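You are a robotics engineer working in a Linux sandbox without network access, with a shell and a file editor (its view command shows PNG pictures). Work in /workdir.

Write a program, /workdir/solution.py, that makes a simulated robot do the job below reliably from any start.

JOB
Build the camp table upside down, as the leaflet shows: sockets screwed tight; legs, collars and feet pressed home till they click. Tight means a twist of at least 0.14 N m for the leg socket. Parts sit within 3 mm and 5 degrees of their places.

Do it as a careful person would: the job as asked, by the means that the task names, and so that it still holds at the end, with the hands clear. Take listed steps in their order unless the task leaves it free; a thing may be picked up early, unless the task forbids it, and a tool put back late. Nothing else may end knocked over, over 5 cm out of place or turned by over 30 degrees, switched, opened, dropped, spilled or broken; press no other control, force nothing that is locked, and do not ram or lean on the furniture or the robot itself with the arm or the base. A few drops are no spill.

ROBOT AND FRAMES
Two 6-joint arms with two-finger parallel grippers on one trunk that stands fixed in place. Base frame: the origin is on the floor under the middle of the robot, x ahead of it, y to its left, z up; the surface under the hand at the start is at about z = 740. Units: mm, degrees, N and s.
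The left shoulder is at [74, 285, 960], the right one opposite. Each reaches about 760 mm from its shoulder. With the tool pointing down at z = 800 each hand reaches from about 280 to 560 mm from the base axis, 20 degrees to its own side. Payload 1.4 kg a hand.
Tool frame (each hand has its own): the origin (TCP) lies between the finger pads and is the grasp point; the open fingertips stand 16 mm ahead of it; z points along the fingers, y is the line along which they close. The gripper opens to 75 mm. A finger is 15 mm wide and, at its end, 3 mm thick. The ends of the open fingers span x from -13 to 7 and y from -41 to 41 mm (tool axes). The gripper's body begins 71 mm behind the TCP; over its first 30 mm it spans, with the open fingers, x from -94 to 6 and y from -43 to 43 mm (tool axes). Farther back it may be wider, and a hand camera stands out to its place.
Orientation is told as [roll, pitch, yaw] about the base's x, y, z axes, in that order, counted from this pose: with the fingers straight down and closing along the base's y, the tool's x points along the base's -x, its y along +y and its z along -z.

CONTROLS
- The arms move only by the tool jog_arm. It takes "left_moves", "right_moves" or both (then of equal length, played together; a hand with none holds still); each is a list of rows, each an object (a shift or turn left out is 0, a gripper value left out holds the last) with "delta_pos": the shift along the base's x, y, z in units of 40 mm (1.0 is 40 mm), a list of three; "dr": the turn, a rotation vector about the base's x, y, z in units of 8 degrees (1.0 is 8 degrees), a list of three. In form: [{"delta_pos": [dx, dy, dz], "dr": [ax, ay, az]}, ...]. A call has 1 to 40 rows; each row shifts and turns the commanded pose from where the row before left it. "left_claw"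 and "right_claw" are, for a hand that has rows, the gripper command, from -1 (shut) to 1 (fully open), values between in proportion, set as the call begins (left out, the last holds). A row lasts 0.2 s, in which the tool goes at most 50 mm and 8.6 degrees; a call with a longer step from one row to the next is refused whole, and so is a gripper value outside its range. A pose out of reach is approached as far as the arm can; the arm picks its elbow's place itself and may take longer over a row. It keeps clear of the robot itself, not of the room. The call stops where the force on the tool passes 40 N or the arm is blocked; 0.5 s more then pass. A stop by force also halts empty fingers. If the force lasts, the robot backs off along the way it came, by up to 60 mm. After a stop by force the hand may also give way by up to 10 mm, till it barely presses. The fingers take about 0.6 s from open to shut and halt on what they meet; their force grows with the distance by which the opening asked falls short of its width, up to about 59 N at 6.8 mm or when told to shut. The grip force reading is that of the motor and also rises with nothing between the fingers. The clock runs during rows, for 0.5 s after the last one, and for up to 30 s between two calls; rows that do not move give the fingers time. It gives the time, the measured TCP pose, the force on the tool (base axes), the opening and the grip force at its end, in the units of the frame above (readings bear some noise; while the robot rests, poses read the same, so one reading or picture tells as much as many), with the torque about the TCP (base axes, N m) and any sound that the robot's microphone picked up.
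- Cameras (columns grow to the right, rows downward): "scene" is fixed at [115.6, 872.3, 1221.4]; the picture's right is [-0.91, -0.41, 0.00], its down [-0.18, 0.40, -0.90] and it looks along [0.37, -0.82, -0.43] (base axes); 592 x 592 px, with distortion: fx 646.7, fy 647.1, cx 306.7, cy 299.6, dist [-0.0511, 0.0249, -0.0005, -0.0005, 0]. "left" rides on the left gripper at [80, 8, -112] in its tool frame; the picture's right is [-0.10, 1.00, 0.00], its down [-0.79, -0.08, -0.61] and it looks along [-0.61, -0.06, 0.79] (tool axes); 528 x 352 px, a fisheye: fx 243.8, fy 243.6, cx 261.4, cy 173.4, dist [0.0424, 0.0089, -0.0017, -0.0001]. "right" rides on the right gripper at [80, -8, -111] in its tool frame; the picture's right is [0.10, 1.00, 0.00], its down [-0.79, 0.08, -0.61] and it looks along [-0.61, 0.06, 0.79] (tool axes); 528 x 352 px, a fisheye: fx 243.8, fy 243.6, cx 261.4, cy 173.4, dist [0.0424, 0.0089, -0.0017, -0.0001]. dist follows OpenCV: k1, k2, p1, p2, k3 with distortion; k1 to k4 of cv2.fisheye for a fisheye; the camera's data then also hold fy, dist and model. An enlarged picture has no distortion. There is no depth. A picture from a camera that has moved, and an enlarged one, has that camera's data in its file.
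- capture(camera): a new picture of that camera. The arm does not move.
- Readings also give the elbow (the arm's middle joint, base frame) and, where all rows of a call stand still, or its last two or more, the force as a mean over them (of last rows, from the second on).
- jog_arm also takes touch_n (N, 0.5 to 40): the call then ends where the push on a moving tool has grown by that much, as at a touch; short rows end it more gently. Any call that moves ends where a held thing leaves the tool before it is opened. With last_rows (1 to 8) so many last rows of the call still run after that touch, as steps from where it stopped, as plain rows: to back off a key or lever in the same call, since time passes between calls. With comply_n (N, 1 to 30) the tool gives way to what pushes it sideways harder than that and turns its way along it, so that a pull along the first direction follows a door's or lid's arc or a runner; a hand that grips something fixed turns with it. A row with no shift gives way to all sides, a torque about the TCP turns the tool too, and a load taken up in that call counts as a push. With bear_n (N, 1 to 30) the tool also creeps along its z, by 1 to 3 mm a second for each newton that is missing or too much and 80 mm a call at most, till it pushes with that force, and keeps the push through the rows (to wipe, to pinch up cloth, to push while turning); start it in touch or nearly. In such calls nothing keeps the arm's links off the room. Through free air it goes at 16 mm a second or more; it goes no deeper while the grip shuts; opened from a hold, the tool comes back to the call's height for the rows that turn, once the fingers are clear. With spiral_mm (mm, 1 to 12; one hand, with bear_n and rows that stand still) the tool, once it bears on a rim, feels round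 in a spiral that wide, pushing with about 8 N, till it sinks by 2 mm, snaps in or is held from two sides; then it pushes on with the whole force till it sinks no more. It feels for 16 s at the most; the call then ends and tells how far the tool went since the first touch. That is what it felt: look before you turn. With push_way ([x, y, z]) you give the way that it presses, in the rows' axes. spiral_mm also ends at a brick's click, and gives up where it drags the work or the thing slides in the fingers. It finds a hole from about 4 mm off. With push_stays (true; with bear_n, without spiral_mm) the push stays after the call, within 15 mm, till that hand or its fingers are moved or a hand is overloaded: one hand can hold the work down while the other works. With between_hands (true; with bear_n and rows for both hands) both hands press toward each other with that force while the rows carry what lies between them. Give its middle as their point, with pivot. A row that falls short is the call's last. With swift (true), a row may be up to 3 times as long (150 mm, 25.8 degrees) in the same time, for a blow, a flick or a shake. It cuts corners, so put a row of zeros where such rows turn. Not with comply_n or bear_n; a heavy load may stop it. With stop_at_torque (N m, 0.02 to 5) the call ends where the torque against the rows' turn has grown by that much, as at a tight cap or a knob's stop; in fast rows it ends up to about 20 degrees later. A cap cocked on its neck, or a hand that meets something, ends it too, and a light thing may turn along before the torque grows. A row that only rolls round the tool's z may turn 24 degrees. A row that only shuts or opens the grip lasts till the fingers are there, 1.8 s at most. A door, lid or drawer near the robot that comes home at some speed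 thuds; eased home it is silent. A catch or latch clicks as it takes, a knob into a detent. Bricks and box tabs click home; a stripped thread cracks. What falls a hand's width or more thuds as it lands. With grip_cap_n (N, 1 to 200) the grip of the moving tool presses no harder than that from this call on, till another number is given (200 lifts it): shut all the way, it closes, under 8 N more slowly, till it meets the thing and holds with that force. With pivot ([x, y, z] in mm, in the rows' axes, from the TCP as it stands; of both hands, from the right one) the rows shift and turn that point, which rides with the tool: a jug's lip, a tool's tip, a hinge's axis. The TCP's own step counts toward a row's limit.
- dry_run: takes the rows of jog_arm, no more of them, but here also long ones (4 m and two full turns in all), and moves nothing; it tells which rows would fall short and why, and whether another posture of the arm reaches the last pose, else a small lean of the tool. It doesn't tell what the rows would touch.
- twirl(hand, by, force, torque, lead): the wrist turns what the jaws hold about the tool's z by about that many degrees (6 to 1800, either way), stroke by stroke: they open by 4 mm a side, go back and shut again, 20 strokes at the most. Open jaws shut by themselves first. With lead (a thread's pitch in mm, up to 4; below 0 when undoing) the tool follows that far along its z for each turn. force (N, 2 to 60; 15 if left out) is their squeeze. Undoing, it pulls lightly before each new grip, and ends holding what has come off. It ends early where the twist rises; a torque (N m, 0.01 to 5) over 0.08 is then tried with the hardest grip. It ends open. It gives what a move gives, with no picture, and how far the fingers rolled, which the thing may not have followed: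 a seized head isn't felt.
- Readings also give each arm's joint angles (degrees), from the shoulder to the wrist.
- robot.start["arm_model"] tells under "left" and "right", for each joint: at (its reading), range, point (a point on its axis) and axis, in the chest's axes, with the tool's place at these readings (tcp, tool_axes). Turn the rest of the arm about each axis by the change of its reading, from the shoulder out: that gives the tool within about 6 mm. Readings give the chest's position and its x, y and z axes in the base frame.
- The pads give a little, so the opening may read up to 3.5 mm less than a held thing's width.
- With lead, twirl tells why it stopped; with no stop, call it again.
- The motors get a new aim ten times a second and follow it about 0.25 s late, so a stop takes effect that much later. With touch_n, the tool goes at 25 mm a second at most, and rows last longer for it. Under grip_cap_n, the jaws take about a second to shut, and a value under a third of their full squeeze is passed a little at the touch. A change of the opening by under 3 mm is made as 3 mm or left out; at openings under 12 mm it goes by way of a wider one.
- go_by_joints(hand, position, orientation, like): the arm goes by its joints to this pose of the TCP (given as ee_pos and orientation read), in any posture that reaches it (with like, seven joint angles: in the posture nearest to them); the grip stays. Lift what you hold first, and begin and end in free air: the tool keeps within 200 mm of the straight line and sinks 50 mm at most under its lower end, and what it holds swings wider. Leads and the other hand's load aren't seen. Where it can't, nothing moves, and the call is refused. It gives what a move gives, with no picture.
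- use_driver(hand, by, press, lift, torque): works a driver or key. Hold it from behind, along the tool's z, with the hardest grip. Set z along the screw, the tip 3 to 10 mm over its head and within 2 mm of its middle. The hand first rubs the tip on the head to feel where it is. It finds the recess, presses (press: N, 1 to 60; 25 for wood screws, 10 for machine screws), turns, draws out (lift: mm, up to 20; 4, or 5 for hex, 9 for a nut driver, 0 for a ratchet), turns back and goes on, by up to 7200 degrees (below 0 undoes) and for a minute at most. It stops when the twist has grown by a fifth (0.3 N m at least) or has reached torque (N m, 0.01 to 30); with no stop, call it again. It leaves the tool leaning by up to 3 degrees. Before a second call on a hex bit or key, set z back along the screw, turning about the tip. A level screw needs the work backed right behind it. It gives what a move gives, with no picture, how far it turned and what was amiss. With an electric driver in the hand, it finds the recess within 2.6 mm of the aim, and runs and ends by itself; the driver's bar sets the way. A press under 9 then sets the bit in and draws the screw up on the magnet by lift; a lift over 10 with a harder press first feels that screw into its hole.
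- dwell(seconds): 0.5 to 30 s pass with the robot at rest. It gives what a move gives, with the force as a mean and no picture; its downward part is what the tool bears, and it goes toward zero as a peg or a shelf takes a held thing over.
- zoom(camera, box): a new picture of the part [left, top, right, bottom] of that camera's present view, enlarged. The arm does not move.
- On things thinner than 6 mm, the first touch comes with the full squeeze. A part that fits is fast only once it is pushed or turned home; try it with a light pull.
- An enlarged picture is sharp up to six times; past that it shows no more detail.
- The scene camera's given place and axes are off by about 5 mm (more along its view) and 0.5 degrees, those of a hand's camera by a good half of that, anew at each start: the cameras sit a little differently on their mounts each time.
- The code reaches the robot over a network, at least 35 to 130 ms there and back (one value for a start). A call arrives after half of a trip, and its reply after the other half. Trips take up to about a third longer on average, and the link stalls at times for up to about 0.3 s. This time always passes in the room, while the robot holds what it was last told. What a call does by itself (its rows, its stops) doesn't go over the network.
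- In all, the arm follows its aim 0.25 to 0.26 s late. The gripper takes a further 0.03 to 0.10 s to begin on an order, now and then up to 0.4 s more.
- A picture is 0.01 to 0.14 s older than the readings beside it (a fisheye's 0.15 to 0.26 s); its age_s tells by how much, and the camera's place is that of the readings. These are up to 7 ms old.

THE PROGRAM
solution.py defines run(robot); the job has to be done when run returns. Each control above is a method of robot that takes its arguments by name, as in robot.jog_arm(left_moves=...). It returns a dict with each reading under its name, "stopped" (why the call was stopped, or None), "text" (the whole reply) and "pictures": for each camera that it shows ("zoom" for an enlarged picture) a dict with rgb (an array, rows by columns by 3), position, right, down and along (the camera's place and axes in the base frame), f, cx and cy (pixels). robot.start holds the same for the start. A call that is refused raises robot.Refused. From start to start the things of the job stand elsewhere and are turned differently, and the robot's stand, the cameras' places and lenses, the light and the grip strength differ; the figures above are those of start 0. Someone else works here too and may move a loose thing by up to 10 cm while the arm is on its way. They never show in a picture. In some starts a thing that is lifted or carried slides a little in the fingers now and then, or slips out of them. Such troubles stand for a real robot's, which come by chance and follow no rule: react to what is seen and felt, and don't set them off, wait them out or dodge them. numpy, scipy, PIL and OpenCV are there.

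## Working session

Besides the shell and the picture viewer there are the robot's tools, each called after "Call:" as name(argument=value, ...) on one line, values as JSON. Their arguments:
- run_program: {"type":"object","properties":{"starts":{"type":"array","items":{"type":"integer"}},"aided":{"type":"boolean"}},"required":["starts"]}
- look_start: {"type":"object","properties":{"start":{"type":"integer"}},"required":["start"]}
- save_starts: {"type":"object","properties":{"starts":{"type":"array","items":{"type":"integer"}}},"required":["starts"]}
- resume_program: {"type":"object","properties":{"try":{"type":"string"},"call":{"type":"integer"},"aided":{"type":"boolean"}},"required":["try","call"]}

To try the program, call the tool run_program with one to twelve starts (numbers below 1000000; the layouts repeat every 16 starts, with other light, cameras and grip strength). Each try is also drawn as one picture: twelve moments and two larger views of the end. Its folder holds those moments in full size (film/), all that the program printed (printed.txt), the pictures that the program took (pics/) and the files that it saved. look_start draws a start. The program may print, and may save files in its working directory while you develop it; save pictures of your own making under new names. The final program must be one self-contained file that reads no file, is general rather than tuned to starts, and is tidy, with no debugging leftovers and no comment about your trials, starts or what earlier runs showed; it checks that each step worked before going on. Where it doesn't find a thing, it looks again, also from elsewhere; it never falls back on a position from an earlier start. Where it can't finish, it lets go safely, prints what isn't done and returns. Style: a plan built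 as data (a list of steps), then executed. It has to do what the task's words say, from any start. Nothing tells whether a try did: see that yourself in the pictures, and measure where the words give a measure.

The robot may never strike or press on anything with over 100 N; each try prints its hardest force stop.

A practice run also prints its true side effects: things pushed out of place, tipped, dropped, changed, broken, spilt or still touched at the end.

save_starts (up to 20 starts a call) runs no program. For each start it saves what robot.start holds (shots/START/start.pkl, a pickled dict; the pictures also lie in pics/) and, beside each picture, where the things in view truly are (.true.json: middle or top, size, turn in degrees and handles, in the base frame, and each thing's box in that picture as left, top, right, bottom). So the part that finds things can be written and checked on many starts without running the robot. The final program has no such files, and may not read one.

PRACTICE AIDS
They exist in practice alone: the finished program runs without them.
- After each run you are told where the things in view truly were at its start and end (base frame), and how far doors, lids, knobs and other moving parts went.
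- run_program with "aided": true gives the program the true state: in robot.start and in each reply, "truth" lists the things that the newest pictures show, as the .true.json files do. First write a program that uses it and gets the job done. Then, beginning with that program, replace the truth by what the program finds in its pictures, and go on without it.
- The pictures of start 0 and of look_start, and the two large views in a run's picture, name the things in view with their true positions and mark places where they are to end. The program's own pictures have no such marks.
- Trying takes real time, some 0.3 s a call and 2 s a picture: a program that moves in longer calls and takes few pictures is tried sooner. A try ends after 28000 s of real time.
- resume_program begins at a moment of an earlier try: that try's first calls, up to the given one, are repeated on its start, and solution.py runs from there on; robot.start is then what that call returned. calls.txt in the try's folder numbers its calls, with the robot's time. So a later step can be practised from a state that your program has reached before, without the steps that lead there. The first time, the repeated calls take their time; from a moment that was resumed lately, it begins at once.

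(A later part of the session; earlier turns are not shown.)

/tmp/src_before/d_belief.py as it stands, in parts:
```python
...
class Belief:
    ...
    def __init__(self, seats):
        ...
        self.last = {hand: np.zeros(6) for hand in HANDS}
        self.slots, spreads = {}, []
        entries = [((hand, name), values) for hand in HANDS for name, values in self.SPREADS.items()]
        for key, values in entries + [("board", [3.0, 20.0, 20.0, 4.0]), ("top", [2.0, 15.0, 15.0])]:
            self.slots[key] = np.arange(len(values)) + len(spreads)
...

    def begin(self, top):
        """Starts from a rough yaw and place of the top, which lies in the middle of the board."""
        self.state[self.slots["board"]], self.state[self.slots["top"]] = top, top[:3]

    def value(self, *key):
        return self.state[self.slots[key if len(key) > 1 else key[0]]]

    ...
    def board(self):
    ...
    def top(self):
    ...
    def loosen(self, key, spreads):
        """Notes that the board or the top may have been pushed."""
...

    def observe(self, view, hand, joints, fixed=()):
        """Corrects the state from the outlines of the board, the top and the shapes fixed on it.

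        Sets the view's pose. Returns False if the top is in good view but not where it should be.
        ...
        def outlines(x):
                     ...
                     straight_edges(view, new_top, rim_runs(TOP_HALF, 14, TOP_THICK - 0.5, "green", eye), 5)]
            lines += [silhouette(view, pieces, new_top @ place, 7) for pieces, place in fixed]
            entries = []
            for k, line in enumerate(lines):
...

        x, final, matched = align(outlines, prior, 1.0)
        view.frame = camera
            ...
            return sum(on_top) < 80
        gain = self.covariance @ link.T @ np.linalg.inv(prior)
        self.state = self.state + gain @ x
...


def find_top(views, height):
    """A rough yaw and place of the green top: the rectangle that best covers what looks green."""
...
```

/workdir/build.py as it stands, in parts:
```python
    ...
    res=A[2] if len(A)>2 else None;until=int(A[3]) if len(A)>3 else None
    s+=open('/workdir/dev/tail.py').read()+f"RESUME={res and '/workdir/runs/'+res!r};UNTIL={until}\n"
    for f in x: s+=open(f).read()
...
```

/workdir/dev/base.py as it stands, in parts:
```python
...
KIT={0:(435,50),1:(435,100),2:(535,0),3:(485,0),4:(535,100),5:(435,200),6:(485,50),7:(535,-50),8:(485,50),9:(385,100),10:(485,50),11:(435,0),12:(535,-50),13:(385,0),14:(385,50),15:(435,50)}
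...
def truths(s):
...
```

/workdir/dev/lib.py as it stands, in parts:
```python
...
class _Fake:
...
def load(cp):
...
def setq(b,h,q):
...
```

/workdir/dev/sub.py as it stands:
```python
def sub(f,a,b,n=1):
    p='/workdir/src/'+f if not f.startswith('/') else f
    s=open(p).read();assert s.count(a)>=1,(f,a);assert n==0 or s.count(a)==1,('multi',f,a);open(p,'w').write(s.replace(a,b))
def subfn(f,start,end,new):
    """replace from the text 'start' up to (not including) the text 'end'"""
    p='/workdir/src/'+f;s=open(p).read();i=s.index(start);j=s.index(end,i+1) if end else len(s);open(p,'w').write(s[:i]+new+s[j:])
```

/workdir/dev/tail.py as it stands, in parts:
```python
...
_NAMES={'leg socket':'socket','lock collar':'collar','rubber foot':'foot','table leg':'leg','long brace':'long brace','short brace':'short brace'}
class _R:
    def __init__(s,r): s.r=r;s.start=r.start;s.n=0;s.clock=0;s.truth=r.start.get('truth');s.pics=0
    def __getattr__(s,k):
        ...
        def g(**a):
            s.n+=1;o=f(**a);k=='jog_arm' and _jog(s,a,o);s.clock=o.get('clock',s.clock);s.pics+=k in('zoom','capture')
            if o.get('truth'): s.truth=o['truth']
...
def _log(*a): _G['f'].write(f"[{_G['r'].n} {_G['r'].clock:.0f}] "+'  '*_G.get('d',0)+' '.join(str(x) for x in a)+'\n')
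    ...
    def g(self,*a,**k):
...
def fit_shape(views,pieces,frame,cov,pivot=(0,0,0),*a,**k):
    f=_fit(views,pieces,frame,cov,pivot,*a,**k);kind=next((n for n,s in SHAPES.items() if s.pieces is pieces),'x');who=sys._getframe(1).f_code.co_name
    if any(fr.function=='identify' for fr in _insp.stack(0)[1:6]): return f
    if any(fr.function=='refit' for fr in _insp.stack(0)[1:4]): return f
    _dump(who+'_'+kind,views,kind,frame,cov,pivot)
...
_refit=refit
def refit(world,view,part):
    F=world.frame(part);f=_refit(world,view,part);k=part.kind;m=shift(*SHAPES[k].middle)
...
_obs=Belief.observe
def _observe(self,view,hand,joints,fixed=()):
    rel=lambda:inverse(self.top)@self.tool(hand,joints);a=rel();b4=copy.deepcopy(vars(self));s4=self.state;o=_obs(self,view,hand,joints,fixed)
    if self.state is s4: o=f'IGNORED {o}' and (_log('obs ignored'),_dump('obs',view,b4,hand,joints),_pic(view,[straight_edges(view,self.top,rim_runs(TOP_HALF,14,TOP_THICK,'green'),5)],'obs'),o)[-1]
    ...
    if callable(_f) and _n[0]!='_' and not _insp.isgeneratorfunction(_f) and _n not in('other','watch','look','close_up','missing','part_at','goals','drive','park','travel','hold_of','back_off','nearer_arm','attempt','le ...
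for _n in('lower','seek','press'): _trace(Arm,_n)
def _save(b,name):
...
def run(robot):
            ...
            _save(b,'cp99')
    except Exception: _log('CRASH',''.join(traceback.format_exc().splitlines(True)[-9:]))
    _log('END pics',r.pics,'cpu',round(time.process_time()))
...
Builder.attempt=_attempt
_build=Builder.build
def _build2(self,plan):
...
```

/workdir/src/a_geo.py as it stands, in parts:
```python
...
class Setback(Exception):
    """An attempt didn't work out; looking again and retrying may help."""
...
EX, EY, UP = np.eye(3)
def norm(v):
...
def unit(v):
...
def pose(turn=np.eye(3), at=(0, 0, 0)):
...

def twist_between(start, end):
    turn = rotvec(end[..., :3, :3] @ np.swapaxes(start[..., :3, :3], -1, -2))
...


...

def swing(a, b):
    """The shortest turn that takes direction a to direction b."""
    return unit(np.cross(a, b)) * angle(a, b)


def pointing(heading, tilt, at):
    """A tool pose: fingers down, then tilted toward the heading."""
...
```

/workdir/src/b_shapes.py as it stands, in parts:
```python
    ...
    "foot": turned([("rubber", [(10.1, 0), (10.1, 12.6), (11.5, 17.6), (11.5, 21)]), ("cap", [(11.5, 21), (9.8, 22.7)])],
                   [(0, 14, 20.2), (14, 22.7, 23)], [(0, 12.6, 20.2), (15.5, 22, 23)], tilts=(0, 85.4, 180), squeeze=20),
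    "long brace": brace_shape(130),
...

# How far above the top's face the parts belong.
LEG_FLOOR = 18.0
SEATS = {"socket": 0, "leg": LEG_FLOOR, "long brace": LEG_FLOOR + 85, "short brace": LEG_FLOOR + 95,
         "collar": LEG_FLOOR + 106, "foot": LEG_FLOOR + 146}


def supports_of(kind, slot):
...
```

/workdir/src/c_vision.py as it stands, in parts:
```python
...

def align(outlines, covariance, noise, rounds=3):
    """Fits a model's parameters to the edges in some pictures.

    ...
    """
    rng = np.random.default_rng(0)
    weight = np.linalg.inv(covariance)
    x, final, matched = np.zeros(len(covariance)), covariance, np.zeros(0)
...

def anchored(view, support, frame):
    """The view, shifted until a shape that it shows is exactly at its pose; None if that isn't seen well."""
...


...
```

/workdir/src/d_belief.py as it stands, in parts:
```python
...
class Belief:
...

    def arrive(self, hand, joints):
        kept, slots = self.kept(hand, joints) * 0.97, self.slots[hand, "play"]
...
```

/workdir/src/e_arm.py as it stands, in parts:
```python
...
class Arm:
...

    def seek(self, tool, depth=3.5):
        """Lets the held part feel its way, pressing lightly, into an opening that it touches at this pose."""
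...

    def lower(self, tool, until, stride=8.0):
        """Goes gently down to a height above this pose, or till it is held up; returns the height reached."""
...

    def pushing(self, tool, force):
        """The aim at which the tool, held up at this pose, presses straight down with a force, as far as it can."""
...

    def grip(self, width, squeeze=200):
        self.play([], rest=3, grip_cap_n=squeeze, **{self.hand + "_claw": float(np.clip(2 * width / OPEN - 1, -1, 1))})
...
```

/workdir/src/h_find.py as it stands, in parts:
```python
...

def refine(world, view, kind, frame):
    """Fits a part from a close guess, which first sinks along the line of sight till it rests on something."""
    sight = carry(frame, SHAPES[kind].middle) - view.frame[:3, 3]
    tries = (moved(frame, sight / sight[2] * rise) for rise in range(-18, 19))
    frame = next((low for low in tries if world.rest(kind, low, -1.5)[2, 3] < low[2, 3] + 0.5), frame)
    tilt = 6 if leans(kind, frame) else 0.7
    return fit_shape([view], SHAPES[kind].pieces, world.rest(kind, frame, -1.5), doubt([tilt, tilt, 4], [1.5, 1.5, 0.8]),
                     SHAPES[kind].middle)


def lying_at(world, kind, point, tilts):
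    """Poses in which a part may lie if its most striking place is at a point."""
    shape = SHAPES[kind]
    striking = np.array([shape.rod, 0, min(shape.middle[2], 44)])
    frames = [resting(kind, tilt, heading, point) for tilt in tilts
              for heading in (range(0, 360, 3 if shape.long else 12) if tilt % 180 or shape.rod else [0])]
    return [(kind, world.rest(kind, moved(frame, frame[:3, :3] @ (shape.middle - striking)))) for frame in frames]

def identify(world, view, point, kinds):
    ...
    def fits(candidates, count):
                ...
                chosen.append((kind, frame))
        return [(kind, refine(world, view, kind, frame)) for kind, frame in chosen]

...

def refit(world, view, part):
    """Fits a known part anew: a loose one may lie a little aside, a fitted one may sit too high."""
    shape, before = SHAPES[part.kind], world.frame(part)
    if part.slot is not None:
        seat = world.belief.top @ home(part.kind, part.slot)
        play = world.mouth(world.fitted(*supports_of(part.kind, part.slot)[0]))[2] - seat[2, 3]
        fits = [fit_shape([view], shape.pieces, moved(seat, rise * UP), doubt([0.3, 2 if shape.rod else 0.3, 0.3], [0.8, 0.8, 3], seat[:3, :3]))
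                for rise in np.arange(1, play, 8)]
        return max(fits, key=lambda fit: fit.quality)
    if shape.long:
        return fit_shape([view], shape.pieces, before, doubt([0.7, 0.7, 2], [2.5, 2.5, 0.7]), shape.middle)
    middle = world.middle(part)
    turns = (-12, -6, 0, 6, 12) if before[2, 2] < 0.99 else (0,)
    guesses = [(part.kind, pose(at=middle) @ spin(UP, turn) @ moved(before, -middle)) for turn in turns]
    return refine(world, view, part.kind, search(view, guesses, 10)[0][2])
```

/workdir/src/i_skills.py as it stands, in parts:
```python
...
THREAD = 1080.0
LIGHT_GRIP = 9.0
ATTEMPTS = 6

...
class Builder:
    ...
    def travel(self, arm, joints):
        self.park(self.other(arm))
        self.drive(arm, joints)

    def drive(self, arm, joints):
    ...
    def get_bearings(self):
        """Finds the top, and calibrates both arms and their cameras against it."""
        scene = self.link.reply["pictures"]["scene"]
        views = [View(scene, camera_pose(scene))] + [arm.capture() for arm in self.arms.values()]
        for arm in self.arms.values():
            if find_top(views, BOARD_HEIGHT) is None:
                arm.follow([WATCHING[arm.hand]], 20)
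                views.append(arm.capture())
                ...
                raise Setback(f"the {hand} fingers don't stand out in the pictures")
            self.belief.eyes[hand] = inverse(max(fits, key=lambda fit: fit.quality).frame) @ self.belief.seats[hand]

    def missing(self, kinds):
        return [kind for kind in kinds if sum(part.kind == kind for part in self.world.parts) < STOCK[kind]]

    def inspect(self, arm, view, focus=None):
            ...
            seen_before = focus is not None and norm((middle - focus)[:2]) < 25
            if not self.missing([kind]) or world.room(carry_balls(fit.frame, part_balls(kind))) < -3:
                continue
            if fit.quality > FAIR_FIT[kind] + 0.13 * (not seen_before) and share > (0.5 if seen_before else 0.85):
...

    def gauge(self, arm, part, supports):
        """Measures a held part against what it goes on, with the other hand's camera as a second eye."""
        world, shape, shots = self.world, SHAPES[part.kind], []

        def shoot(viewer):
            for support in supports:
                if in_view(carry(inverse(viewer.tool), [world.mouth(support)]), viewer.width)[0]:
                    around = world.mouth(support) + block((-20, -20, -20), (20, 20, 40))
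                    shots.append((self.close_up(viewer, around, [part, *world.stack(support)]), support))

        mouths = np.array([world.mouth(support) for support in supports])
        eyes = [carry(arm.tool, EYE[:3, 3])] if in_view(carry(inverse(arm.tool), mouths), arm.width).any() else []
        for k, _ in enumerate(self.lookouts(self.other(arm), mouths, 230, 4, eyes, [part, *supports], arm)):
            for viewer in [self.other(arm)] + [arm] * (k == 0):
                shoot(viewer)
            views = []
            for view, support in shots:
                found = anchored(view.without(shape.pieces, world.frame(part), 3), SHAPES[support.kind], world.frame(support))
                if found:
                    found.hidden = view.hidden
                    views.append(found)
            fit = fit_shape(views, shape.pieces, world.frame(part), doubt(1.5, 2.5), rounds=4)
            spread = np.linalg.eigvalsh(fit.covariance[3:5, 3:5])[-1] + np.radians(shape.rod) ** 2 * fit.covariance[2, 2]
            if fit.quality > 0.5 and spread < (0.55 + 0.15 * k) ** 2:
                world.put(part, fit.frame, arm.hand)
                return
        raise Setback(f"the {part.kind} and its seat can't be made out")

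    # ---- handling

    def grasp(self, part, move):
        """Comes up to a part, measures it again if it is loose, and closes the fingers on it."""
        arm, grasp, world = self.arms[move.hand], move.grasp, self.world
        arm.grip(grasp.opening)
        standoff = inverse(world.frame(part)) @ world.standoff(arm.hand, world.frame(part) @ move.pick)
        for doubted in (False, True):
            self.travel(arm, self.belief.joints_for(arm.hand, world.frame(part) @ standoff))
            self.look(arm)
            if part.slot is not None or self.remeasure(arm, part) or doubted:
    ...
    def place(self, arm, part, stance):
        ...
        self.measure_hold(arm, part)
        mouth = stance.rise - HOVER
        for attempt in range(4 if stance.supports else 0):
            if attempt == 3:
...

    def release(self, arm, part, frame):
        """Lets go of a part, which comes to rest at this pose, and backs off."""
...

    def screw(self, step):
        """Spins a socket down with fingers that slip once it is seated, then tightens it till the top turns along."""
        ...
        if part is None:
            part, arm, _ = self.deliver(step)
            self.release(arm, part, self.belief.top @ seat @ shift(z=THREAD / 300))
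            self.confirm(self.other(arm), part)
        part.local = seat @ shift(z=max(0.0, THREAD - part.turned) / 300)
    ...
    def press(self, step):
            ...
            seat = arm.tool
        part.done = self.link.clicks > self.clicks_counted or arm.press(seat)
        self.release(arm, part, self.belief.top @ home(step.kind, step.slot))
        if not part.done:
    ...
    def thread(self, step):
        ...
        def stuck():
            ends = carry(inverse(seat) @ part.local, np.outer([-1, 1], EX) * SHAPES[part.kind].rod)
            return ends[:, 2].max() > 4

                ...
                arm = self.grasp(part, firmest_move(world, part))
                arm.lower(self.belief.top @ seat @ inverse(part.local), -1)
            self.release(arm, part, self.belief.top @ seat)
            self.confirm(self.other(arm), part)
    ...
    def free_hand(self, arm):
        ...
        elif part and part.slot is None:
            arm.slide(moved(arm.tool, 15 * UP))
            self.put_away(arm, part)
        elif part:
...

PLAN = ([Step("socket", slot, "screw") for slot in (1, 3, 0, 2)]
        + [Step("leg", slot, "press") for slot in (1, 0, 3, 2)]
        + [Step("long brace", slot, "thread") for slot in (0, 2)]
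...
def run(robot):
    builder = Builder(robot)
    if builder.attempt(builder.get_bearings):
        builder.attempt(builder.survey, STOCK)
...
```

```bash
cd /workdir; cp -r src /tmp/src_028; cat > /tmp/c2.py <<'E'
exec(open('/workdir/dev/base.py').read())
for cp in ('028_start35/cp22','028_start41/cp22','028_start43/cp18'):
    b=load(cp+'.pkl');W=b.world;print(cp,b.belief.value('top'),b.belief.value('board'))
    for p in W.loose('collar'):
        F=W.frame(p);st=Stance(W,p,F);n=[int(np.isfinite(st.costs[h]).sum()) for h in HANDS]
        R=W.rest('collar',F,-1.5);s2=Stance(W,p,R)
        print(W.middle(p),'tilt',round(angle(F[:3,2],UP),1),'rest dz',round(R[2,3]-F[2,3],2),n,[round(st.best(h)[0],2) for h in HANDS],[round(s2.best(h)[0],2) for h in HANDS], 'board xy',carry(inverse(b.belief.board),W.middle(p)))
E
python /tmp/c2.py; python - <<'E'
exec(open('/workdir/dev/base.py').read())
for k in ('collar','foot'):
  print(k,[(round(angle(g.frame[:3,2],-UP)),round(g.cost,1),round(carry(g.frame,[(7,0,16),(-5.6,0,16)])[:,2].min(),1)) for g in grasps(k) if angle(g.frame[:3,2],-UP)<65 and g.frame[0,2]>=0])
E
```

```text
028_start35/cp22 [-14.13 468.82  26.76] [  1.86 487.23  13.07 751.67]
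[ 454.42 -315.94  756.12] tilt 0.5 rest dz 1.64 [0, 0] [np.float64(inf), np.float64(inf)] [np.float64(inf), np.float64(0.63)] board xy [ -43.46 -327.77    4.45]
[ 304.57 -119.75  744.56] tilt 0.9 rest dz 2.27 [0, 0] [np.float64(inf), np.float64(inf)] [np.float64(0.88), np.float64(0.71)] board xy [-186.88 -126.82   -7.11]
028_start41/cp22 [-13.96 362.41 108.46] [  0.45 376.48 103.29 752.64]
[ 348.42 -323.11  746.05] tilt 0.1 rest dz 12.61 [0, 0] [np.float64(inf), np.float64(inf)] [np.float64(1.09), np.float64(0.52)] board xy [ -31.42 -426.17   -6.6 ]
028_start43/cp18 [-14.39 423.18  25.26] [  2.17 437.29  11.16 751.55]
[ 407.5  -318.38  756.07] tilt 0.5 rest dz 1.56 [0, 0] [np.float64(inf), np.float64(inf)] [np.float64(inf), np.float64(0.61)] board xy [ -42.26 -328.18    4.52]
collar [(0, np.float64(0.6), np.float64(2.8)), (10, np.float64(0.7), np.float64(2.6)), (20, np.float64(0.8), np.float64(2.7)), (30, np.float64(0.9), np.float64(3.0)), (40, np.float64(0.8), np.float64(2.6)), (50, np.float64(0.7), np.float64(2.6)), (60, np.float64(0.8), np.float64(2.8))]
foot [(0, np.float64(0.6), np.float64(11.8)), (0, np.float64(0.6), np.float64(8.3)), (0, np.float64(0.6), np.float64(5.2)), (0, np.float64(1.0), np.float64(15.6)), (10, np.float64(0.6), np.float64(10.7)), (10, np.float64(0.6), np.float64(6.8)), (10, np.float64(0.6), np.float64(3.4)), (10, np.float64(1.0), np.float64(14.5)), (20, np.float64(0.6), np.float64(9.8)), (20, np.float64(0.6), np.float64(6.0)), (20, np.float64(0.6), np.float64(2.7)), (20, np.float64(0.6), np.float64(7.5)), (30, np.float64(0.6), np.float64(9.1)), (30, np.float64(0.6), np.float64(5.3)), (30, np.float64(0.6), np.float64(5.5)), (30, np.float64(0.7), np.float64(11.8)), (40, np.float64(0.6), np.float64(8.8)), (40, np.float64(0.6), np.float64(5.0)),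 (40, np.float64(0.6), np.float64(5.0)), (40, np.float64(0.7), np.float64(10.9)), (50, np.float64(0.6), np.float64(9.7)), (50, np.float64(0.6), np.float64(5.9)), (50, np.float64(0.6), np.float64(7.4)), (50, np.float64(0.6), np.float64(3.6)), (60, np.float64(0.6), np.float64(9.9)), (60, np.float64(0.6), np.float64(6.1)), (60, np.float64(0.6), np.float64(8.2)), (60, np.float64(0.6), np.float64(4.3))]
```

```bash
cd /workdir; python - <<'E'
exec(open('/workdir/dev/base.py').read())
for t in truths(9): print(t[0],np.array(t[1]),t[2])
b=load('028_start41/cp01.pkl');W=b.world
for p in W.parts:
    if p.kind in('collar',): print(p.kind,carry(inverse(b.belief.board),W.middle(p)),round(angle(W.frame(p)[:3,2],UP)))
E
grep -n 'collar' runs/028_start41/out.txt | grep -e identify -e refit | sed -e 's/  */ /g' | cut -c1-170 | head -20
```

```text
collar [ -68. -198.    6.] 0
collar [ -45. -326.    6.] 0
collar [  76. -391.    6.] 0
foot [  -5. -188.   11.] 0
foot [  68. -341.   11.] 0
foot [ 170. -393.    0.] 0
socket [-184. -425.    3.] 95
socket [-149. -194.   14.] 96
socket [ -34. -456.    3.] 96
collar [  76.28 -393.07    5.48] 0
collar [ -44.18 -328.01    5.38] 0
collar [ -68.73 -198.97    5.38] 0
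collar [ -45.48 -384.26    5.41] 0
34:[44 53] identify [ 456.7 -291.6 754.9] ['collar'] -> collar [ 455.2 -289.8 756.4] tilt 0 q0.99
47:[56 140] identify [ 332.7 -224.6 755.2] ['collar'] -> collar [ 333.4 -225.9 756.6] tilt 0 q0.68
50:[59 140] identify [ 333.5 -281.4 755.2] ['collar'] -> collar [ 334. -282.8 756.5] tilt 0 q0.53
57:[66 171] identify [309.7 -97.4 754.2] ['collar'] -> collar [308.2 -96.8 755.5] tilt 0 q0.80
82:[89 251] identify [ 334.7 -283.1 754.8] ['collar'] -> collar [ 333. -281.8 756.2] tilt 0 q0.68
1074:[990 1963] refit collar [310.8 -97.4 757.7] tilt 0.3 q0.83 v1.0 moved [-0.1 -0.2 -0.6 1.3 -1.3 -0.4]
1123:[1039 2037] refit collar [ 334.3 -224.5 757.7] tilt 0.4 q0.88 v1.0 moved [ 0.1 -0.2 1.4 -0.6 0.6 -0.4]
1166:[1081 2093] refit collar [ 348.5 -323.2 746.1] tilt 0.1 q0.43 v1.0 moved [ 0.1 -0.1 0. 14.4 -41.8 -12. ]
1185:[1096 2120] refit collar [ 457.7 -289.8 757.5] tilt 0.4 q0.83 v1.0 moved [-0.4 -0.2 0.2 1.8 -0.6 -0.7]
```

```bash
cd /workdir; W=175 dev/o 028_start36 0 36 all | grep -v '\] *\. ' | head -32; ls shots | tr '\n' ' '
```

```text
[0 0] get_bearings
[3 0] obs l True tool/top moved [ -5.8 -1.8 8.9 -3.9 -20.8 12.2] top [ 6.2 554.6 74.8] board [ 6.3 553.8 53.5 751.8]
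[4 0] obs r True tool/top moved [ -0.6 -3.7 7. 52.8 -25.4 -22.2] top [ 2.6 547. 82.9] board [ 2.6 547.2 51.5 756.8]
[7 8] obs l True tool/top moved [-0.7 1.9 -1. -7.4 -6.4 2.5] top [ 3.5 542.8 82.6] board [ 3.7 542.9 54.7 756.2]
[8 8] fit x [-3.8 1.3 2.7] tilt 0.1 q0.69 n242 moved [ 0.1 -0. -0.1 -3.8 1.3 2.7]
[10 14] obs l True tool/top moved [-1.2 0.6 -0.1 -5.3 1. -1.2] top [ 3.2 545.2 81.7] board [ 3.4 545.2 53.6 755.9]
[11 14] fit x [-3.8 1.3 2.9] tilt 0.1 q0.71 n243 moved [ 0.1 -0. -0.1 -3.8 1.3 2.9]
[13 18] obs ignored
[13 18] obs l False tool/top moved [ 0. -0. -0. 0. 0. 0.] top [ 3.2 545.2 81.7] board [ 3.4 545.2 53.6 755.9]
[13 18] obs l True tool/top moved [ -0.2 0.8 0.3 -4.6 -16.1 -3.5] top [ 3.3 543.3 91.1] board [ 3.4 546.7 52.5 754.6]
[14 18] fit x [-3.8 1.3 2.8] tilt 0.1 q0.69 n243 moved [ 0.1 -0. -0.1 -3.8 1.3 2.8]
[16 23] obs l True tool/top moved [-0.1 -0.6 0.3 -7.9 1.4 0.2] top [ 2.9 547.4 89.3] board [ 2.7 548.2 52.3 754. ]
[17 23] fit x [-3.8 1.3 2.9] tilt 0.1 q0.68 n242 moved [ 0. -0. -0.1 -3.8 1.3 2.9]
[20 32] obs r True tool/top moved [ -0.2 1.4 1.1 -12.7 -6.1 12.2] top [ 1.8 544.7 89.6] board [ 1.8 545.3 49.1 754.5]
[21 32] fit x [ 0.7 0.1 -0.8] tilt 0.1 q0.65 n253 moved [ 0.1 -0. -0. 0.7 0.1 -0.8]
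[23 36] obs r True tool/top moved [-0.5 2.4 0.3 -0.4 3.4 3.5] top [ 0.9 540.6 83.3] board [ 1. 541.4 40.3 754.1]
[24 36] fit x [ 0.8 0.1 -0.9] tilt 0.1 q0.67 n252 moved [ 0.1 -0. -0. 0.8 0.1 -0.9]
[26 40] obs r True tool/top moved [-2.2 1. 0.1 -2.1 -3.8 -3.4] top [ 1.1 541.4 81.4] board [ 1.3 542.6 40.9 753.8]
[27 40] fit x [ 0.8 0.1 -0.8] tilt 0.1 q0.67 n253 moved [ 0.1 -0. -0. 0.8 0.1 -0.8]
[29 44] obs ignored
[29 44] obs r False tool/top moved [ 0. -0. -0. 0. 0. 0.] top [ 1.1 541.4 81.4] board [ 1.3 542.6 40.9 753.8]
[29 44] obs r True tool/top moved [ 0.5 0.4 0.2 10. -13.2 -2.3] top [ 0.8 535.9 93.4] board [ 0.9 538.7 38.4 757.8]
[30 44] fit x [ 0.8 0.1 -0.9] tilt 0.1 q0.68 n252 moved [ 0.1 -0. -0. 0.8 0.1 -0.9]
[30 44] survey {'socket': 4, 'leg': 4, 'long brace': 2, 'short brace': 2, 'collar': 4, 'foot': 4}
[32 48] obs r True tool/top moved [ 0.3 0.7 0.1 -5. -1. 0.9] top [ 1.1 537.1 93.6] board [ 1.2 540.2 34.8 756.1]
[32 48] inspect right view None
[33 48] identify [ 565.8 -118.3 760.1] ['socket', 'foot'] -> foot [ 571.5 -115.8 767.1] tilt 1 q1.00
[34 48] identify [ 498.7 -367.9 760.1] ['socket', 'foot'] -> foot [ 497.9 -364.6 766.5] tilt 85 q0.60
[35 48] identify [ 567.7 -232.3 760.1] ['socket', 'foot'] -> foot [ 572.8 -229.2 767.3] tilt 0 q0.91
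[36 48] identify [ 569.2 -288.3 760.1] ['socket', 'foot'] -> foot [ 574.3 -285.7 766.8] tilt 1 q0.93
0 1 10 11 12 13 14 15 2 3 4 5 6 7 8 9 
```

```bash
cd /workdir; cat > /tmp/k.py <<'E'
exec(open('/workdir/dev/base.py').read())
for s in sorted(map(int,os.listdir('/workdir/shots'))):
    d=pickle.load(open(f'/workdir/shots/{s}/start.pkl','rb'));b=Builder(_Fake(d));P=d['pictures']
    sc=View(P['scene'],camera_pose(P['scene']));hv=[b.arms[h].view(P[h]) for h in HANDS]
    e=lambda t: None if t is None else (t-[0,*KIT[s%16],751])[:3]
    print(s,e(find_top([sc],751)),e(find_top([sc]+hv,751)))
E
python /tmp/k.py; cat shots/0/pics/000_left.true.json | head -c 600
```

```text
0 [0. 3. 6.] [3. 3. 0.]
1 None [  3. -15.   4.]
2 [ 0. -1.  2.] [ 3. -1. -4.]
3 [ 3.  1. 14.] [ 3. -5.  8.]
4 [ 3.  5. 16.] [-3. -1. 10.]
5 [0. 3. 0.] [-3.  3. -6.]
6 [  0.  13. -12.] [-3. 13. -6.]
7 [ 0.  5. -8.] [ 0.  5. -8.]
8 [  3. -17.  12.] [ -3. -17.   0.]
9 [ 0. 11.  4.] [ 3. 11. -2.]
10 [-3. 19. -6.] [ 0. 13. -6.]
11 None [  3.  -3. -16.]
12 [-3. -1.  4.] [ 3. -7. 10.]
13 None [-3. 11. -4.]
14 None [ 3. 11. 18.]
15 [ 0. 15.  6.] [ 0. 15. -6.]
{"time_s": 0.0, "things": [{"name": "long brace", "centre": [435.0, 435.0, 763.0], "size": [284.0, 24.0, 10.0], "yaw": 0.0, "tilt": 0, "foot_top_z": [758.0, 768.0], "box": [437, 86, 504, 216]}, {"name": "short brace", "centre": [435.0, 319.0, 763.0], "size": [194.0, 24.0, 10.0], "yaw": 0.0, "tilt": 0, "foot_top_z": [758.0, 768.0], "box": [405, 114, 449, 207]}, {"name": "long brace", "centre": [435.0, 377.0, 763.0], "size": [284.0, 24.0, 10.0], "yaw": 0.0, "tilt": 0, "foot_top_z": [758.0, 768.0], "box": [418, 84, 483, 220]}, {"name": "short brace", "centre": [435.0, 261.0, 763.0], "size": [194.
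```

```bash
cd /workdir; ls runs/028_start36/pics | head -30 | tr '\n' ' '; cat runs/028_start36/pics/003_left.json 2>/dev/null | head -c 900; ls runs | tr '\n' ' '; df -h /workdir | tail -1
```

```text
000_left.json 000_left.png 000_right.json 000_right.png 000_scene.json 000_scene.png 001_left.json 001_left.png 002_right.json 002_right.png 003_left.json 003_left.png 004_right.json 004_right.png 008_left.json 008_left.png 009_zoom.json 009_zoom.png 012_left.json 012_left.png 013_zoom.json 013_zoom.png 015_left.json 015_left.png 016_zoom.json 016_zoom.png 019_left.json 019_left.png 020_zoom.json 020_zoom.png {"position": [232.4, 118.9, 1082.4], "right": [0.1015, 0.9947, 0.0122], "down": [0.7895, -0.0879, 0.6074], "along": [0.6053, -0.0521, -0.7943], "f": 243.8, "cx": 261.4, "cy": 173.4, "fy": 243.6, "dist": [0.0424, 0.0089, -0.0017, -0.0001], "model": "fisheye", "age_s": 0.18}002_start1 003_start0 004_start0 005_start0 005_start15 006_start0 007_start0 008_start0 008_start1 008_start2 008_start3 008_start4 008_start5 008_start6 008_start7 009_start0 009_start6 010_start6 011_start7 012_start7 013_start7 014_start1 014_start10 015_start0 015_start3 015_start6 015_start7 016_start7 017_start7 018_start7 019_start7 020_start7 021_start7 022_start7 023_start7 024_start7 025_start7 026_start7 027_start16 027_start17 027_start18 027_start19 027_start20 027_start21 027_start24 027_start25 027_start27 027_start28 027_start29 027_start30 028_start32 028_start33 028_start34 028_start35 028_start36 028_start37 028_start38 028_start39 028_start40 028_start41 028_start42 028_start43 029_start0 029_start11 /dev/vda        252G  7.4G   74G  10% /
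```

```bash
cd /workdir; python - <<'E'
exec(open('dev/sub.py').read())
# belief
sub('d_belief.py','''[("board", [3.0, 20.0, 20.0, 4.0]), ("top", [2.0, 15.0, 15.0])]''','''[("board", [0.4, 1.5, 1.5, 4.0]), ("top", [0.4, 1.5, 1.5])]''')
sub('d_belief.py','''        self.state[self.slots["board"]], self.state[self.slots["top"]] = top, top[:3]
''','''        self.state[self.slots["board"]], self.state[self.slots["top"]] = top, top[:3]
        both = np.r_[self.slots["board"][:3], self.slots["top"]]
        self.covariance[np.ix_(both, both)] += np.tile(np.diag(np.square([3.5, 18.0, 18.0])), (2, 2))
''')
sub('d_belief.py','''    def observe(self, view, hand, joints, fixed=()):
        """Corrects the state from the outlines of the board, the top and the shapes fixed on it.
''','''    def observe(self, view, hand, joints):
        """Corrects the state from the outlines of the board and the top.
''')
sub('d_belief.py','''            lines += [silhouette(view, pieces, new_top @ place, 7) for pieces, place in fixed]
''','')
sub('a_geo.py','''def swing(a, b):
    """The shortest turn that takes direction a to direction b."""
    return unit(np.cross(a, b)) * angle(a, b)


''','')
s=open('dev/tail.py').read().replace('def _observe(self,view,hand,joints,fixed=()):','def _observe(self,view,hand,joints,fixed=()):').replace('o=_obs(self,view,hand,joints,fixed)','o=_obs(self,view,hand,joints)');open('dev/tail.py','w').write(s)
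E
cat > dev/t21.py <<'E'
exec(open('/workdir/dev/base.py').read())
from PIL import Image
def pic(f):
    d=json.load(open(f));d['rgb']=np.array(Image.open(f[:-4]+'png').convert('RGB'));return d
_al=align;LAST=[]
def align(*a,**k):
    o=_al(*a,**k);LAST.append(o[2]);return o
rng=np.random.default_rng(1);bad=0;n=0
for run in sorted(glob.glob('/workdir/runs/02[78]_start*')):
    s=int(run.split('start')[1]);start=pickle.load(open(run+'/cp00.pkl','rb'))[4] if os.path.exists(run+'/cp00.pkl') else None
    if start is None: continue
    wide=[f for f in sorted(glob.glob(run+'/pics/*.json')) if 'zoom' not in f and 'scene' not in f and int(os.path.basename(f)[:3])>4][:8]
    row=[]
    for rep in range(int(sys.argv[1])):
        b=Builder(_Fake(start));B=b.belief
        B.begin(np.array([0,*KIT[s%16],751.])+np.r_[rng.normal(0,[4,18,18]),0])
        out=[]
        for f in wide:
            h='left' if 'left' in os.path.basename(f) else 'right';p=pic(f);q=backward(h,camera_pose(p)@inverse(B.seats[h]));setq(b,h,q);setq(b,b.other(b.arms[h]).hand,PARKED[h])
            v=b.arms[h].view(p);b.world.mask(v);ok=B.observe(v,h,q);m=LAST[-1]
            out.append(f"{h[0]}{m.mean() if len(m) else 0:.2f}{'' if ok else '!'}"[:1]+f"{100*m.mean() if len(m) else 0:.0f}{'' if ok else '!'}")
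        fail=any('!' in o for o in out);bad+=fail;n+=1
        if fail or rep==0: print(s,' '.join(out),B.value('top')-[0,*KIT[s%16]],B.value('board')[:3]-B.value('top'),flush=True)
print(bad,n)
E
time python dev/t21.py 6
```

```text
16 l90 l78 l91 l93 r70 r94 r68 r90 [1.18 2.9  2.76] [0.07 0.64 2.03]
17 l89 l83 l79 l82 r86 r86 r93 r80 [ 0.39 11.15  0.51] [0.06 0.08 0.58]
18 l80 l88 l88 l93 r85 r81 r79 r78 [0.47 0.04 4.84] [0.08 0.89 3.7 ]
19 l91 l85 l89 l85 r76 r90 r90 r90 [0.57 1.47 7.95] [0.08 0.67 2.6 ]
20 l82 l81 l90 l89 r83 r77 r92 r72 [-1.86 18.91 -9.04] [ 0.06  0.78 -0.08]
21 l71 l81 l89 l82 r78 r69 r74 r72 [-0.   -1.18  1.31] [ 0.16  0.87 -0.02]
24 l77 l79 l87 l85 r79 r92 r90 r76 [ 0.69 15.8   5.5 ] [-0.06 -0.25  0.8 ]
25 l88 l86 l79 l89 r75 r81 r68 r91 [ 0.17 -9.53 -1.64] [-0.    0.15  2.39]
27 l85 l80 l84 l84 r87 r94 r80 r94 [1.4  4.1  8.25] [-0.1  -0.18  0.56]
28 l88 l77 l82 l85 r66 r82 r93 r81 [0.37 6.56 2.43] [0.09 0.9  1.63]
29 l89 l81 l84 l80 r77 r84 r78 r67 [-0.4  -3.15 -5.81] [-0.01 -0.43  0.78]
29 l67 l54 l59 l63 r59 r50! r57 r69 [  0.21   3.19 -22.14] [-0.04  0.05  3.58]
30 l89 l83 l78 l83 r84 r84 r78 r86 [-0.22 -0.63 -1.19] [ 0.01 -0.09  1.46]
32 l92 l85 l93 l84 r72 r97 r65 r88 [0.74 3.52 2.01] [0.08 0.04 1.53]
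33 l90 l86 l85 l78 r71 r74 r91 r73 [ 0.39  9.86 -1.14] [0.12 0.6  0.17]
34 l80 l85 l86 l89 r83 r87 r94 r79 [ 0.15 -1.45  2.77] [0.04 0.69 0.83]
35 l89 l89 l91 l89 r70 r90 r90 r88 [0.56 2.86 3.43] [0.08 0.84 1.77]
36 l87 l88 l93 l91 r86 r74 r87 r86 [-1.92 16.5  -9.96] [0.05 0.81 0.23]
37 l81 l82 l89 l87 r83 r85 r89 r76 [ 0.1  -0.86  0.45] [0.02 0.26 2.38]
38 l89 l81 l83 l80 r72 r81 r87 r74 [-0.27  2.24 -6.6 ] [-0.05  0.32  1.76]
39 l89 l90 l90 l82 r82 r83 r92 r87 [ -1.95   8.5  -12.78] [0.14 0.58 2.76]
40 l85 l86 l90 l94 r81 r94 r89 r73 [ 0.14 15.44  2.15] [-0.08 -0.09  1.88]
41 l92 l85 l82 l92 r85 r87 r73 r89 [ 0.06 -8.67 -0.36] [-0.06  0.01  2.8 ]
42 l87 l85 l72 l74 r74 r89 r91 r86 [-0.16  3.88  1.8 ] [0.12 0.74 1.21]
42 l49! l81 l69 l73 r73 r89 r91 r86 [-0.1   3.02 -0.06] [0.01 0.62 1.57]
43 l92 l80 l87 l89 r86 r91 r81 r94 [1.9  3.7  7.64] [0.01 0.09 0.63]
2 144
real	2m23.971s
user	4m11.634s
sys	0m3.207s
```

```bash
cd /workdir; python - <<'E'
exec(open('dev/sub.py').read())
subfn('d_belief.py','''        self.slots, spreads = {}, []''','''    def value(self''','''        self.slots, self.spreads = {}, []
        entries = [((hand, name), values) for hand in HANDS for name, values in self.SPREADS.items()]
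        for key, values in entries + [("board", [0.4, 1.5, 1.5, 4.0]), ("top", [0.4, 1.5, 1.5])]:
            self.slots[key] = np.arange(len(values)) + len(self.spreads)
            self.spreads += values
        self.begin(np.zeros(4))

    def begin(self, top):
        """Starts afresh from a rough yaw and place of the top, which lies in the middle of the board."""
        self.state, self.covariance = np.zeros(len(self.spreads)), np.diag(np.square(self.spreads))
        self.state[self.slots["board"]], self.state[self.slots["top"]] = top, top[:3]
        both = np.r_[self.slots["board"][:3], self.slots["top"]]
        self.covariance[np.ix_(both, both)] += np.tile(np.diag(np.square([3.5, 18.0, 18.0])), (2, 2))

''')
subfn('d_belief.py','''        x, final, matched = align(outlines, prior, 1.0)''','''        gain = self.cov''','''        seeds = range(4 if np.trace(prior[:3, :3]) > 2 else 1)
        fits = [(*align(outlines, prior, 1.0, seed=seed), np.array(on_top, bool)) for seed in seeds]
        x, final, matched, green = max(fits, key=lambda fit: fit[2].sum())
        view.frame = camera
        if len(matched) < 25 or matched.mean() < 0.3 or green.sum() > 30 and matched[green].mean() < 0.45:
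            return green.sum() < 80
''')
sub('c_vision.py','def align(outlines, covariance, noise, rounds=3):','def align(outlines, covariance, noise, rounds=3, seed=0):')
sub('c_vision.py','rng = np.random.default_rng(0)\n    weight','rng = np.random.default_rng(seed)\n    weight')
sub('c_vision.py','''def anchored(view''','''def best_fit(views, pieces, guesses, covariance):
    """The first good fit from a run of guesses, or else the best."""
    fits = []
    for frame in guesses:
        fits.append(fit_shape(views, pieces, frame, covariance, rounds=4))
        if fits[-1].quality > 0.72:
            break
    return max(fits, key=lambda fit: fit.quality)


def anchored(view''')
s=open('dev/t21.py').read().replace("m=LAST[-1]","m=max(LAST,key=np.sum);LAST.clear()").replace("if fail or rep==0","if fail or min(int(o[1:].strip('!')) for o in out[:3])<66");open('dev/t21.py','w').write(s)
E
export OMP_NUM_THREADS=1 OPENBLAS_NUM_THREADS=1; time python dev/t21.py 8
```

```text
0 192
real	5m39.673s
user	5m34.295s
sys	0m5.191s
```

```bash
cd /workdir; python - <<'E'
exec(open('dev/sub.py').read())
sub('b_shapes.py','squeeze=20),','squeeze=6),')
# ---- arm
subfn('e_arm.py','    def seek(self','    def lower(self','''    def seek(self, tool, mouths, depth, covariance):
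        """Lets the held part feel its way, pressing lightly, into the openings that it touches at this pose.

        It feels farther where its place is less certain. A brace with one eye on is swung about that eye.
        """
        local, reach = carry(inverse(tool), mouths), np.linalg.cholesky(covariance + 0.6 * np.eye(2)) / 3.3
        bias, sunk = np.zeros(6), np.zeros(len(mouths))
        for k in range(13):
            aside = np.r_[max(0, k - 3) * reach @ RING[19 * k % len(RING)], 0]
            hinge, lever = mouths[sunk.argmax()], mouths[sunk.argmin()] - mouths[sunk.argmax()]
            goal = moved(tool, aside)
            if np.ptp(sunk) > 2.5:
                goal = swung(tool, hinge, np.degrees(2 * np.cross(lever, aside)[2] / (lever @ lever)))
            force = min(0.4 * k, 3.5 if sunk.min() > 2 else 1.6)
            self.play([self.pushing(moved(nudged(goal, bias), -3.5 * UP), force)])
            error, sunk = twist_between(self.tool, goal), (mouths - carry(self.tool, local))[:, 2]
            if sunk.min() > depth:
                self.play([self.reading_for(moved(nudged(tool, bias), -(error[5] + 1) * UP))])
                return True
            bias[:5] += np.clip(0.6 * error[:5], -2, 2) * (sunk.max() < 1.5)
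        return False

''')
subfn('e_arm.py','    def pushing(self','    def grip(self','''    def pushing(self, tool, force, way=-UP):
        """The aim at which the tool, held up at this pose, pushes with a force, as far as it can."""
        joints = backward(self.hand, self.reading_for(tool))
        wound = wind_up(self.hand, joints, force * way)
        return forward(self.hand, joints + wound * min(1, MOST_LAG / max(lag(self.hand, joints, force), 1)))

    def drag(self, by):
        """Slides what the fingers hold along the table, with as much force as that takes; returns how far it went."""
        start = self.tool
        for force in np.arange(0, 6, 0.75):
            if (self.tool - start)[:3, 3] @ unit(by) < norm(by) - 4:
                self.play(between(self.aim, self.pushing(moved(start, by), force, unit(by)), 3 if force else 12))
        self.ease()
        return (self.tool - start)[:3, 3] * (1, 1, 0)

    def press(self, seat, travel):
        """Pushes down harder and harder, then with a short run-up, till something clicks; returns whether it did."""
        def level(above):
            return moved(seat, UP * (self.tool[2, 3] - seat[2, 3] + above))

        clicks, most = self.link.clicks, min(30, MOST_LAG / lag(self.hand, self.joints, 1))
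        with contextlib.suppress(Stopped):
            for force in np.linspace(0, most, 2 + int(most / 3))[1:]:
                if self.link.clicks == clicks:
                    self.play([self.pushing(level(0), force)])
        for run_up in (3, 5, 8, 11, 14):
            if self.link.clicks == clicks and self.holding and run_up + 5 < travel:
                with contextlib.suppress(Stopped):
                    self.ease()
                    self.slide(level(run_up + 3))
                    self.play([self.pushing(moved(seat, -min(2 * run_up, 16) * UP), 0.8 * most)], swift=True)
        return self.link.clicks > clicks

''')
sub('a_geo.py','''def twist_between(''','''def swung(frame, pivot, degrees):
    """Turns a frame about the upright through a point."""
    return pose(at=pivot) @ spin(UP, degrees) @ moved(frame, -pivot)


def twist_between(''')
sub('d_belief.py','''    def arrive(self''','''    def drag_top(self, point, by):
        """Notes that the top was dragged by one point, which also swings it round behind that."""
        lever = (point - self.top[:3, 3]) * (1, 1, 0)
        turn = np.degrees(np.cross(lever, by)[2] / (lever @ lever + TOP_HALF @ TOP_HALF / 3))
        self.state[self.slots["top"]] += np.r_[turn, (swung(self.top, point, turn) - self.top)[:2, 3] + by[:2]]
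        self.loosen("top", norm(by) * np.array([0.06, 0.15, 0.15]))

    def arrive(self''')
# ---- find
subfn('h_find.py','def refine(','def lying_at(','''def refine(world, view, kind, frame):
    """Fits a part from a close guess; it rests on what is under it."""
    tilt = 6 if leans(kind, frame) else 0.7
    fit = fit_shape([view], SHAPES[kind].pieces, world.rest(kind, frame, -1.5), doubt([tilt, tilt, 4], [1.5, 1.5, 0.8]),
                    SHAPES[kind].middle)
    rested = world.rest(kind, fit.frame, -1.5)
    return replace(fit, frame=rested) if abs(rested[2, 3] - fit.frame[2, 3]) < 4 else fit


def grounded(world, view, kind, frame):
    """A pose, sunk along the line of sight till the part rests on something."""
    sight = carry(frame, SHAPES[kind].middle) - view.frame[:3, 3]
    tries = (moved(frame, sight / sight[2] * rise) for rise in range(-18, 19))
    return next((low for low in tries if world.rest(kind, low, -1.5)[2, 3] < low[2, 3] + 0.5), frame)


''')
sub('h_find.py','[(kind, refine(world, view, kind, frame)) for kind, frame in chosen]','[(kind, refine(world, view, kind, grounded(world, view, kind, frame))) for kind, frame in chosen]')
subfn('h_find.py','def refit(',None,'''def refit(world, view, part):
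    """Fits a known part anew: a loose one may lie a little aside, a fitted one may sit too high or askew."""
    shape, before = SHAPES[part.kind], world.frame(part)
    if part.slot is not None:
        seat = world.belief.top @ home(part.kind, part.slot)
        rises = np.arange(1, 2 if part.kind == "leg" else TRAVEL[part.kind], 8)
        guesses = [seat @ shift(z=rise) @ spin(EY, pitch) for pitch in ((0, -5, 5) if shape.rod else (0,)) for rise in rises]
        return best_fit([view], shape.pieces, guesses, doubt([0.3, 2 if shape.rod else 0.3, 0.3], [0.8, 0.8, 3], seat[:3, :3]))
    if shape.long:
        return fit_shape([view], shape.pieces, before, doubt([0.7, 0.7, 2], [2.5, 2.5, 0.7]), shape.middle)
    turns = (-12, -6, 0, 6, 12) if before[2, 2] < 0.99 else (0,)
    found = search(view, [(part.kind, swung(before, world.middle(part), turn)) for turn in turns], 10)[0][2]
    guesses = [before] + [found] * int(norm((found - before)[:3, 3]) < 18)
    return max((refine(world, view, part.kind, frame) for frame in guesses), key=lambda fit: fit.quality)
''')
sub('b_shapes.py','''# How far above the top's face the parts belong.''','''# How far above the top's face the parts belong, and how far they slide onto what they are put on.''')
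sub('b_shapes.py','''"foot": LEG_FLOOR + 146}
''','''"foot": LEG_FLOOR + 146}
TRAVEL = {kind: {"socket": 11.2, "leg": 40}.get(kind, LEG_FLOOR + 160) - seat for kind, seat in SEATS.items()}
''')
# ---- skills
f='i_skills.py'
sub(f,'''LIGHT_GRIP = 9.0
''','''LIGHT_GRIP, FIRM_GRIP = 9.0, 30.0
HANDY_RANGE = (335.0, 560.0)
''')
sub(f,'''        self.park(self.other(arm))
        self.drive(arm, joints)
''','''        if not self.attempt(self.park, self.other(arm)):
            self.park(arm)
            self.park(self.other(arm))
        self.drive(arm, joints)
''')
sub(f,'''        scene = self.link.reply["pictures"]["scene"]
''','''        scene = self.link.call("capture", camera="scene")["pictures"]["scene"]
''')
sub(f,'''        for arm in self.arms.values():
            self.look(arm)
        for hand''','''        for hand''')
sub(f,'''.frame) @ self.belief.seats[hand]
''','''.frame) @ self.belief.seats[hand]
        if norm((self.belief.top - self.belief.board)[:3, 3]) > 12:
            raise Setback("the pictures of the board and the top don't agree")
''')
sub(f,'''    if builder.attempt(builder.get_bearings):''','''    if any(builder.attempt(builder.get_bearings) for _ in range(3)):''')
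sub(f,'''            if not self.missing([kind]) or world.room(carry_balls(fit.frame, part_balls(kind))) < -3:
                continue''','''            overlaps = world.room(np.vstack([carry_balls(fit.frame, part_balls(kind)), balls(middle, 3)])) < -3
            if overlaps or not self.missing([kind]):
                continue''')
subfn(f,'    def gauge(self','    # ---- handling','''    def gauge(self, arm, part, supports):
        """Measures a held part against what it goes on, with the other hand's camera as a second eye.

        Returns the covariance of its place across the opening.
        """
        world, shape, shots = self.world, SHAPES[part.kind], []

        def shoot(viewer):
            for support in supports:
                if in_view(carry(inverse(viewer.tool), [world.mouth(support)]), viewer.width)[0]:
                    around = world.mouth(support) + block((-20, -20, -20), (20, 20, 45))
                    shots.append((self.close_up(viewer, around, [part, *world.stack(support)]), support))

        mouths = np.array([world.mouth(support) for support in supports])
        eyes = [carry(arm.tool, EYE[:3, 3])] if in_view(carry(inverse(arm.tool), mouths), arm.width).any() else []
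        fit = Fit(world.frame(part), doubt(1.5, 2.5), np.zeros(0))
        for k, wide in enumerate(self.lookouts(self.other(arm), mouths, 230, 4, eyes, [part, *supports], arm)):
            for viewer in [self.other(arm)] + [arm] * (k == 0):
                shoot(viewer)
            views = []
            for view, support in shots:
                found = anchored(view.without(shape.pieces, world.frame(part), 3), SHAPES[support.kind], world.frame(support))
                if found:
                    found.hidden = view.hidden
                    views.append(found)
            guesses = [arm.tool @ spin(EY, swing) @ part.local for swing in ((0, -4, 4, -8, 8) if shape.long else (0,))]
            fit = best_fit(views, shape.pieces, guesses, doubt(1.5, 2.5))
            spread = np.linalg.eigvalsh(fit.covariance[3:5, 3:5])[-1] + np.radians(shape.rod) ** 2 * fit.covariance[2, 2]
            repeated = k > 0 and any(angle(eye - mouths.mean(0), wide.frame[:3, 3] - mouths.mean(0)) < 10 for eye in eyes)
            if fit.quality > 0.5 and (spread < (0.55 + 0.15 * k) ** 2 or repeated):
                break
            eyes.append(wide.frame[:3, 3])
        if fit.quality < 0.45:
            return 3.0 * np.eye(2)
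        world.put(part, fit.frame, arm.hand)
        return fit.covariance[3:5, 3:5]

''')
subfn(f,'''        mouth = stance.rise - HOVER
''','''    def release(self''','''        if not stance.supports:
            arm.slide(above(5), 2.0)
            arm.lower(above(0), -1)
            return above(0)
        mouth, stop = stance.rise - HOVER, THREAD / 300 if part.kind == "socket" else -1
        arm.slide(above(stance.rise), 2.5)
        for _ in range(3):
            covariance = self.gauge(arm, part, stance.supports)
            arm.slide(above(mouth + 3.5), 1.3)
            mouths = np.array([world.mouth(support) for support in stance.supports])
            if arm.seek(above(mouth), mouths, min(6, 0.45 * (mouth - stop)), covariance):
                part.slot = stance.supports[0].slot
                if arm.lower(above(0), stop) < mouth - min(25, (mouth - stop) / 2):
                    return above(0)
            arm.ease()
            arm.slide(above(stance.rise + 10 * bool(SHAPES[part.kind].rod)), 2.5)
            part.slot = None
            self.belief.loosen("top", [0.7, 2, 2])
        raise Setback(f"the {part.kind} didn't go on")

''')
sub(f,'''    def screw(self, step):''','''    def bring_in_reach(self, arm, part):
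        """Drags the top by the socket on a corner that is hard to reach, where that undoes the turn that tightening gives it."""
        corner = self.world.frame(part)[:3, 3]
        way = np.clip(np.clip(corner[0], *HANDY_RANGE) - corner[0], -55, 55) * EX
        if norm(way) > 15 and np.cross(corner - self.belief.top[:3, 3], way)[2] > 0:
            self.belief.drag_top(corner, arm.drag(way))
            self.look(arm)

    def screw(self, step):''')
sub(f,'''            part, arm, _ = self.deliver(step)
            self.release(arm, part, self.belief.top @ seat @ shift(z=THREAD / 300))''','''            part, arm, _ = self.deliver(step)
            self.bring_in_reach(arm, part)
            self.release(arm, part, self.belief.top @ seat @ shift(z=THREAD / 300))''')
sub(f,'''        part.done = self.link.clicks > self.clicks_counted or arm.press(seat)
''','''        if SHAPES[part.kind].squeeze < FIRM_GRIP:
            arm.pinch(FIRM_GRIP)
        part.done = self.link.clicks > self.clicks_counted or arm.press(seat, TRAVEL[part.kind])
''')
sub(f,'ends[:, 2].max() > 4','ends[:, 2].max() > 6')
sub(f,'''                arm.lower(self.belief.top @ seat @ inverse(part.local), -1)
''','''                tool = self.belief.top @ seat @ inverse(part.local)
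                if arm.lower(tool, -1) > 6:
                    arm.slide(moved(tool, (TRAVEL[part.kind] + LIFT) * UP), 4.0)
                    part.slot = None
                    self.place(arm, part, self.goals(part, step)[0])
''')
sub(f,'''            arm.slide(moved(arm.tool, 15 * UP))
''','''            self.attempt(arm.slide, moved(arm.tool, 25 * UP))
''')
sub(f,'for slot in (1, 3, 0, 2)]\n        + [Step("leg"','for slot in (1, 0, 2, 3)]\n        + [Step("leg"')
# ---- harness
s=open('dev/tail.py').read()
s=s[:s.index('_build=Builder.build')]+'ATTEMPTS=4\n'
s=s.replace("            s.n+=1;o=f(**a)","            if s.n>2400 or time.process_time()>800: raise _Cap()\n            s.n+=1;o=f(**a)").replace("class _R:","class _Cap(BaseException): pass\nclass _R:")
s=s.replace("    except Exception: _log('CRASH'","    except _Cap: _log('CAPPED')\n    except Exception: _log('CRASH'")
s=s.replace("who=sys._getframe(1).f_code.co_name\n    if any(fr.function=='identify'","who=sys._getframe(1+(sys._getframe(1).f_code.co_name=='best_fit')).f_code.co_name\n    if any(fr.function=='identify'")
s=s.replace("for fr in _insp.stack(0)[1:4]): return f","for fr in _insp.stack(0)[1:5]): return f").replace("('lower','seek','press')","('lower','seek','press','drag')")
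open('dev/tail.py','w').write(s)
E
python build.py dev; python dev/lint.py 2>&1 | tail
```

```text
unused ['run']
no attr set()
unused methods ['screw', 'thread']
lines 2362 long [132, 131, 134, 139, 133]
```

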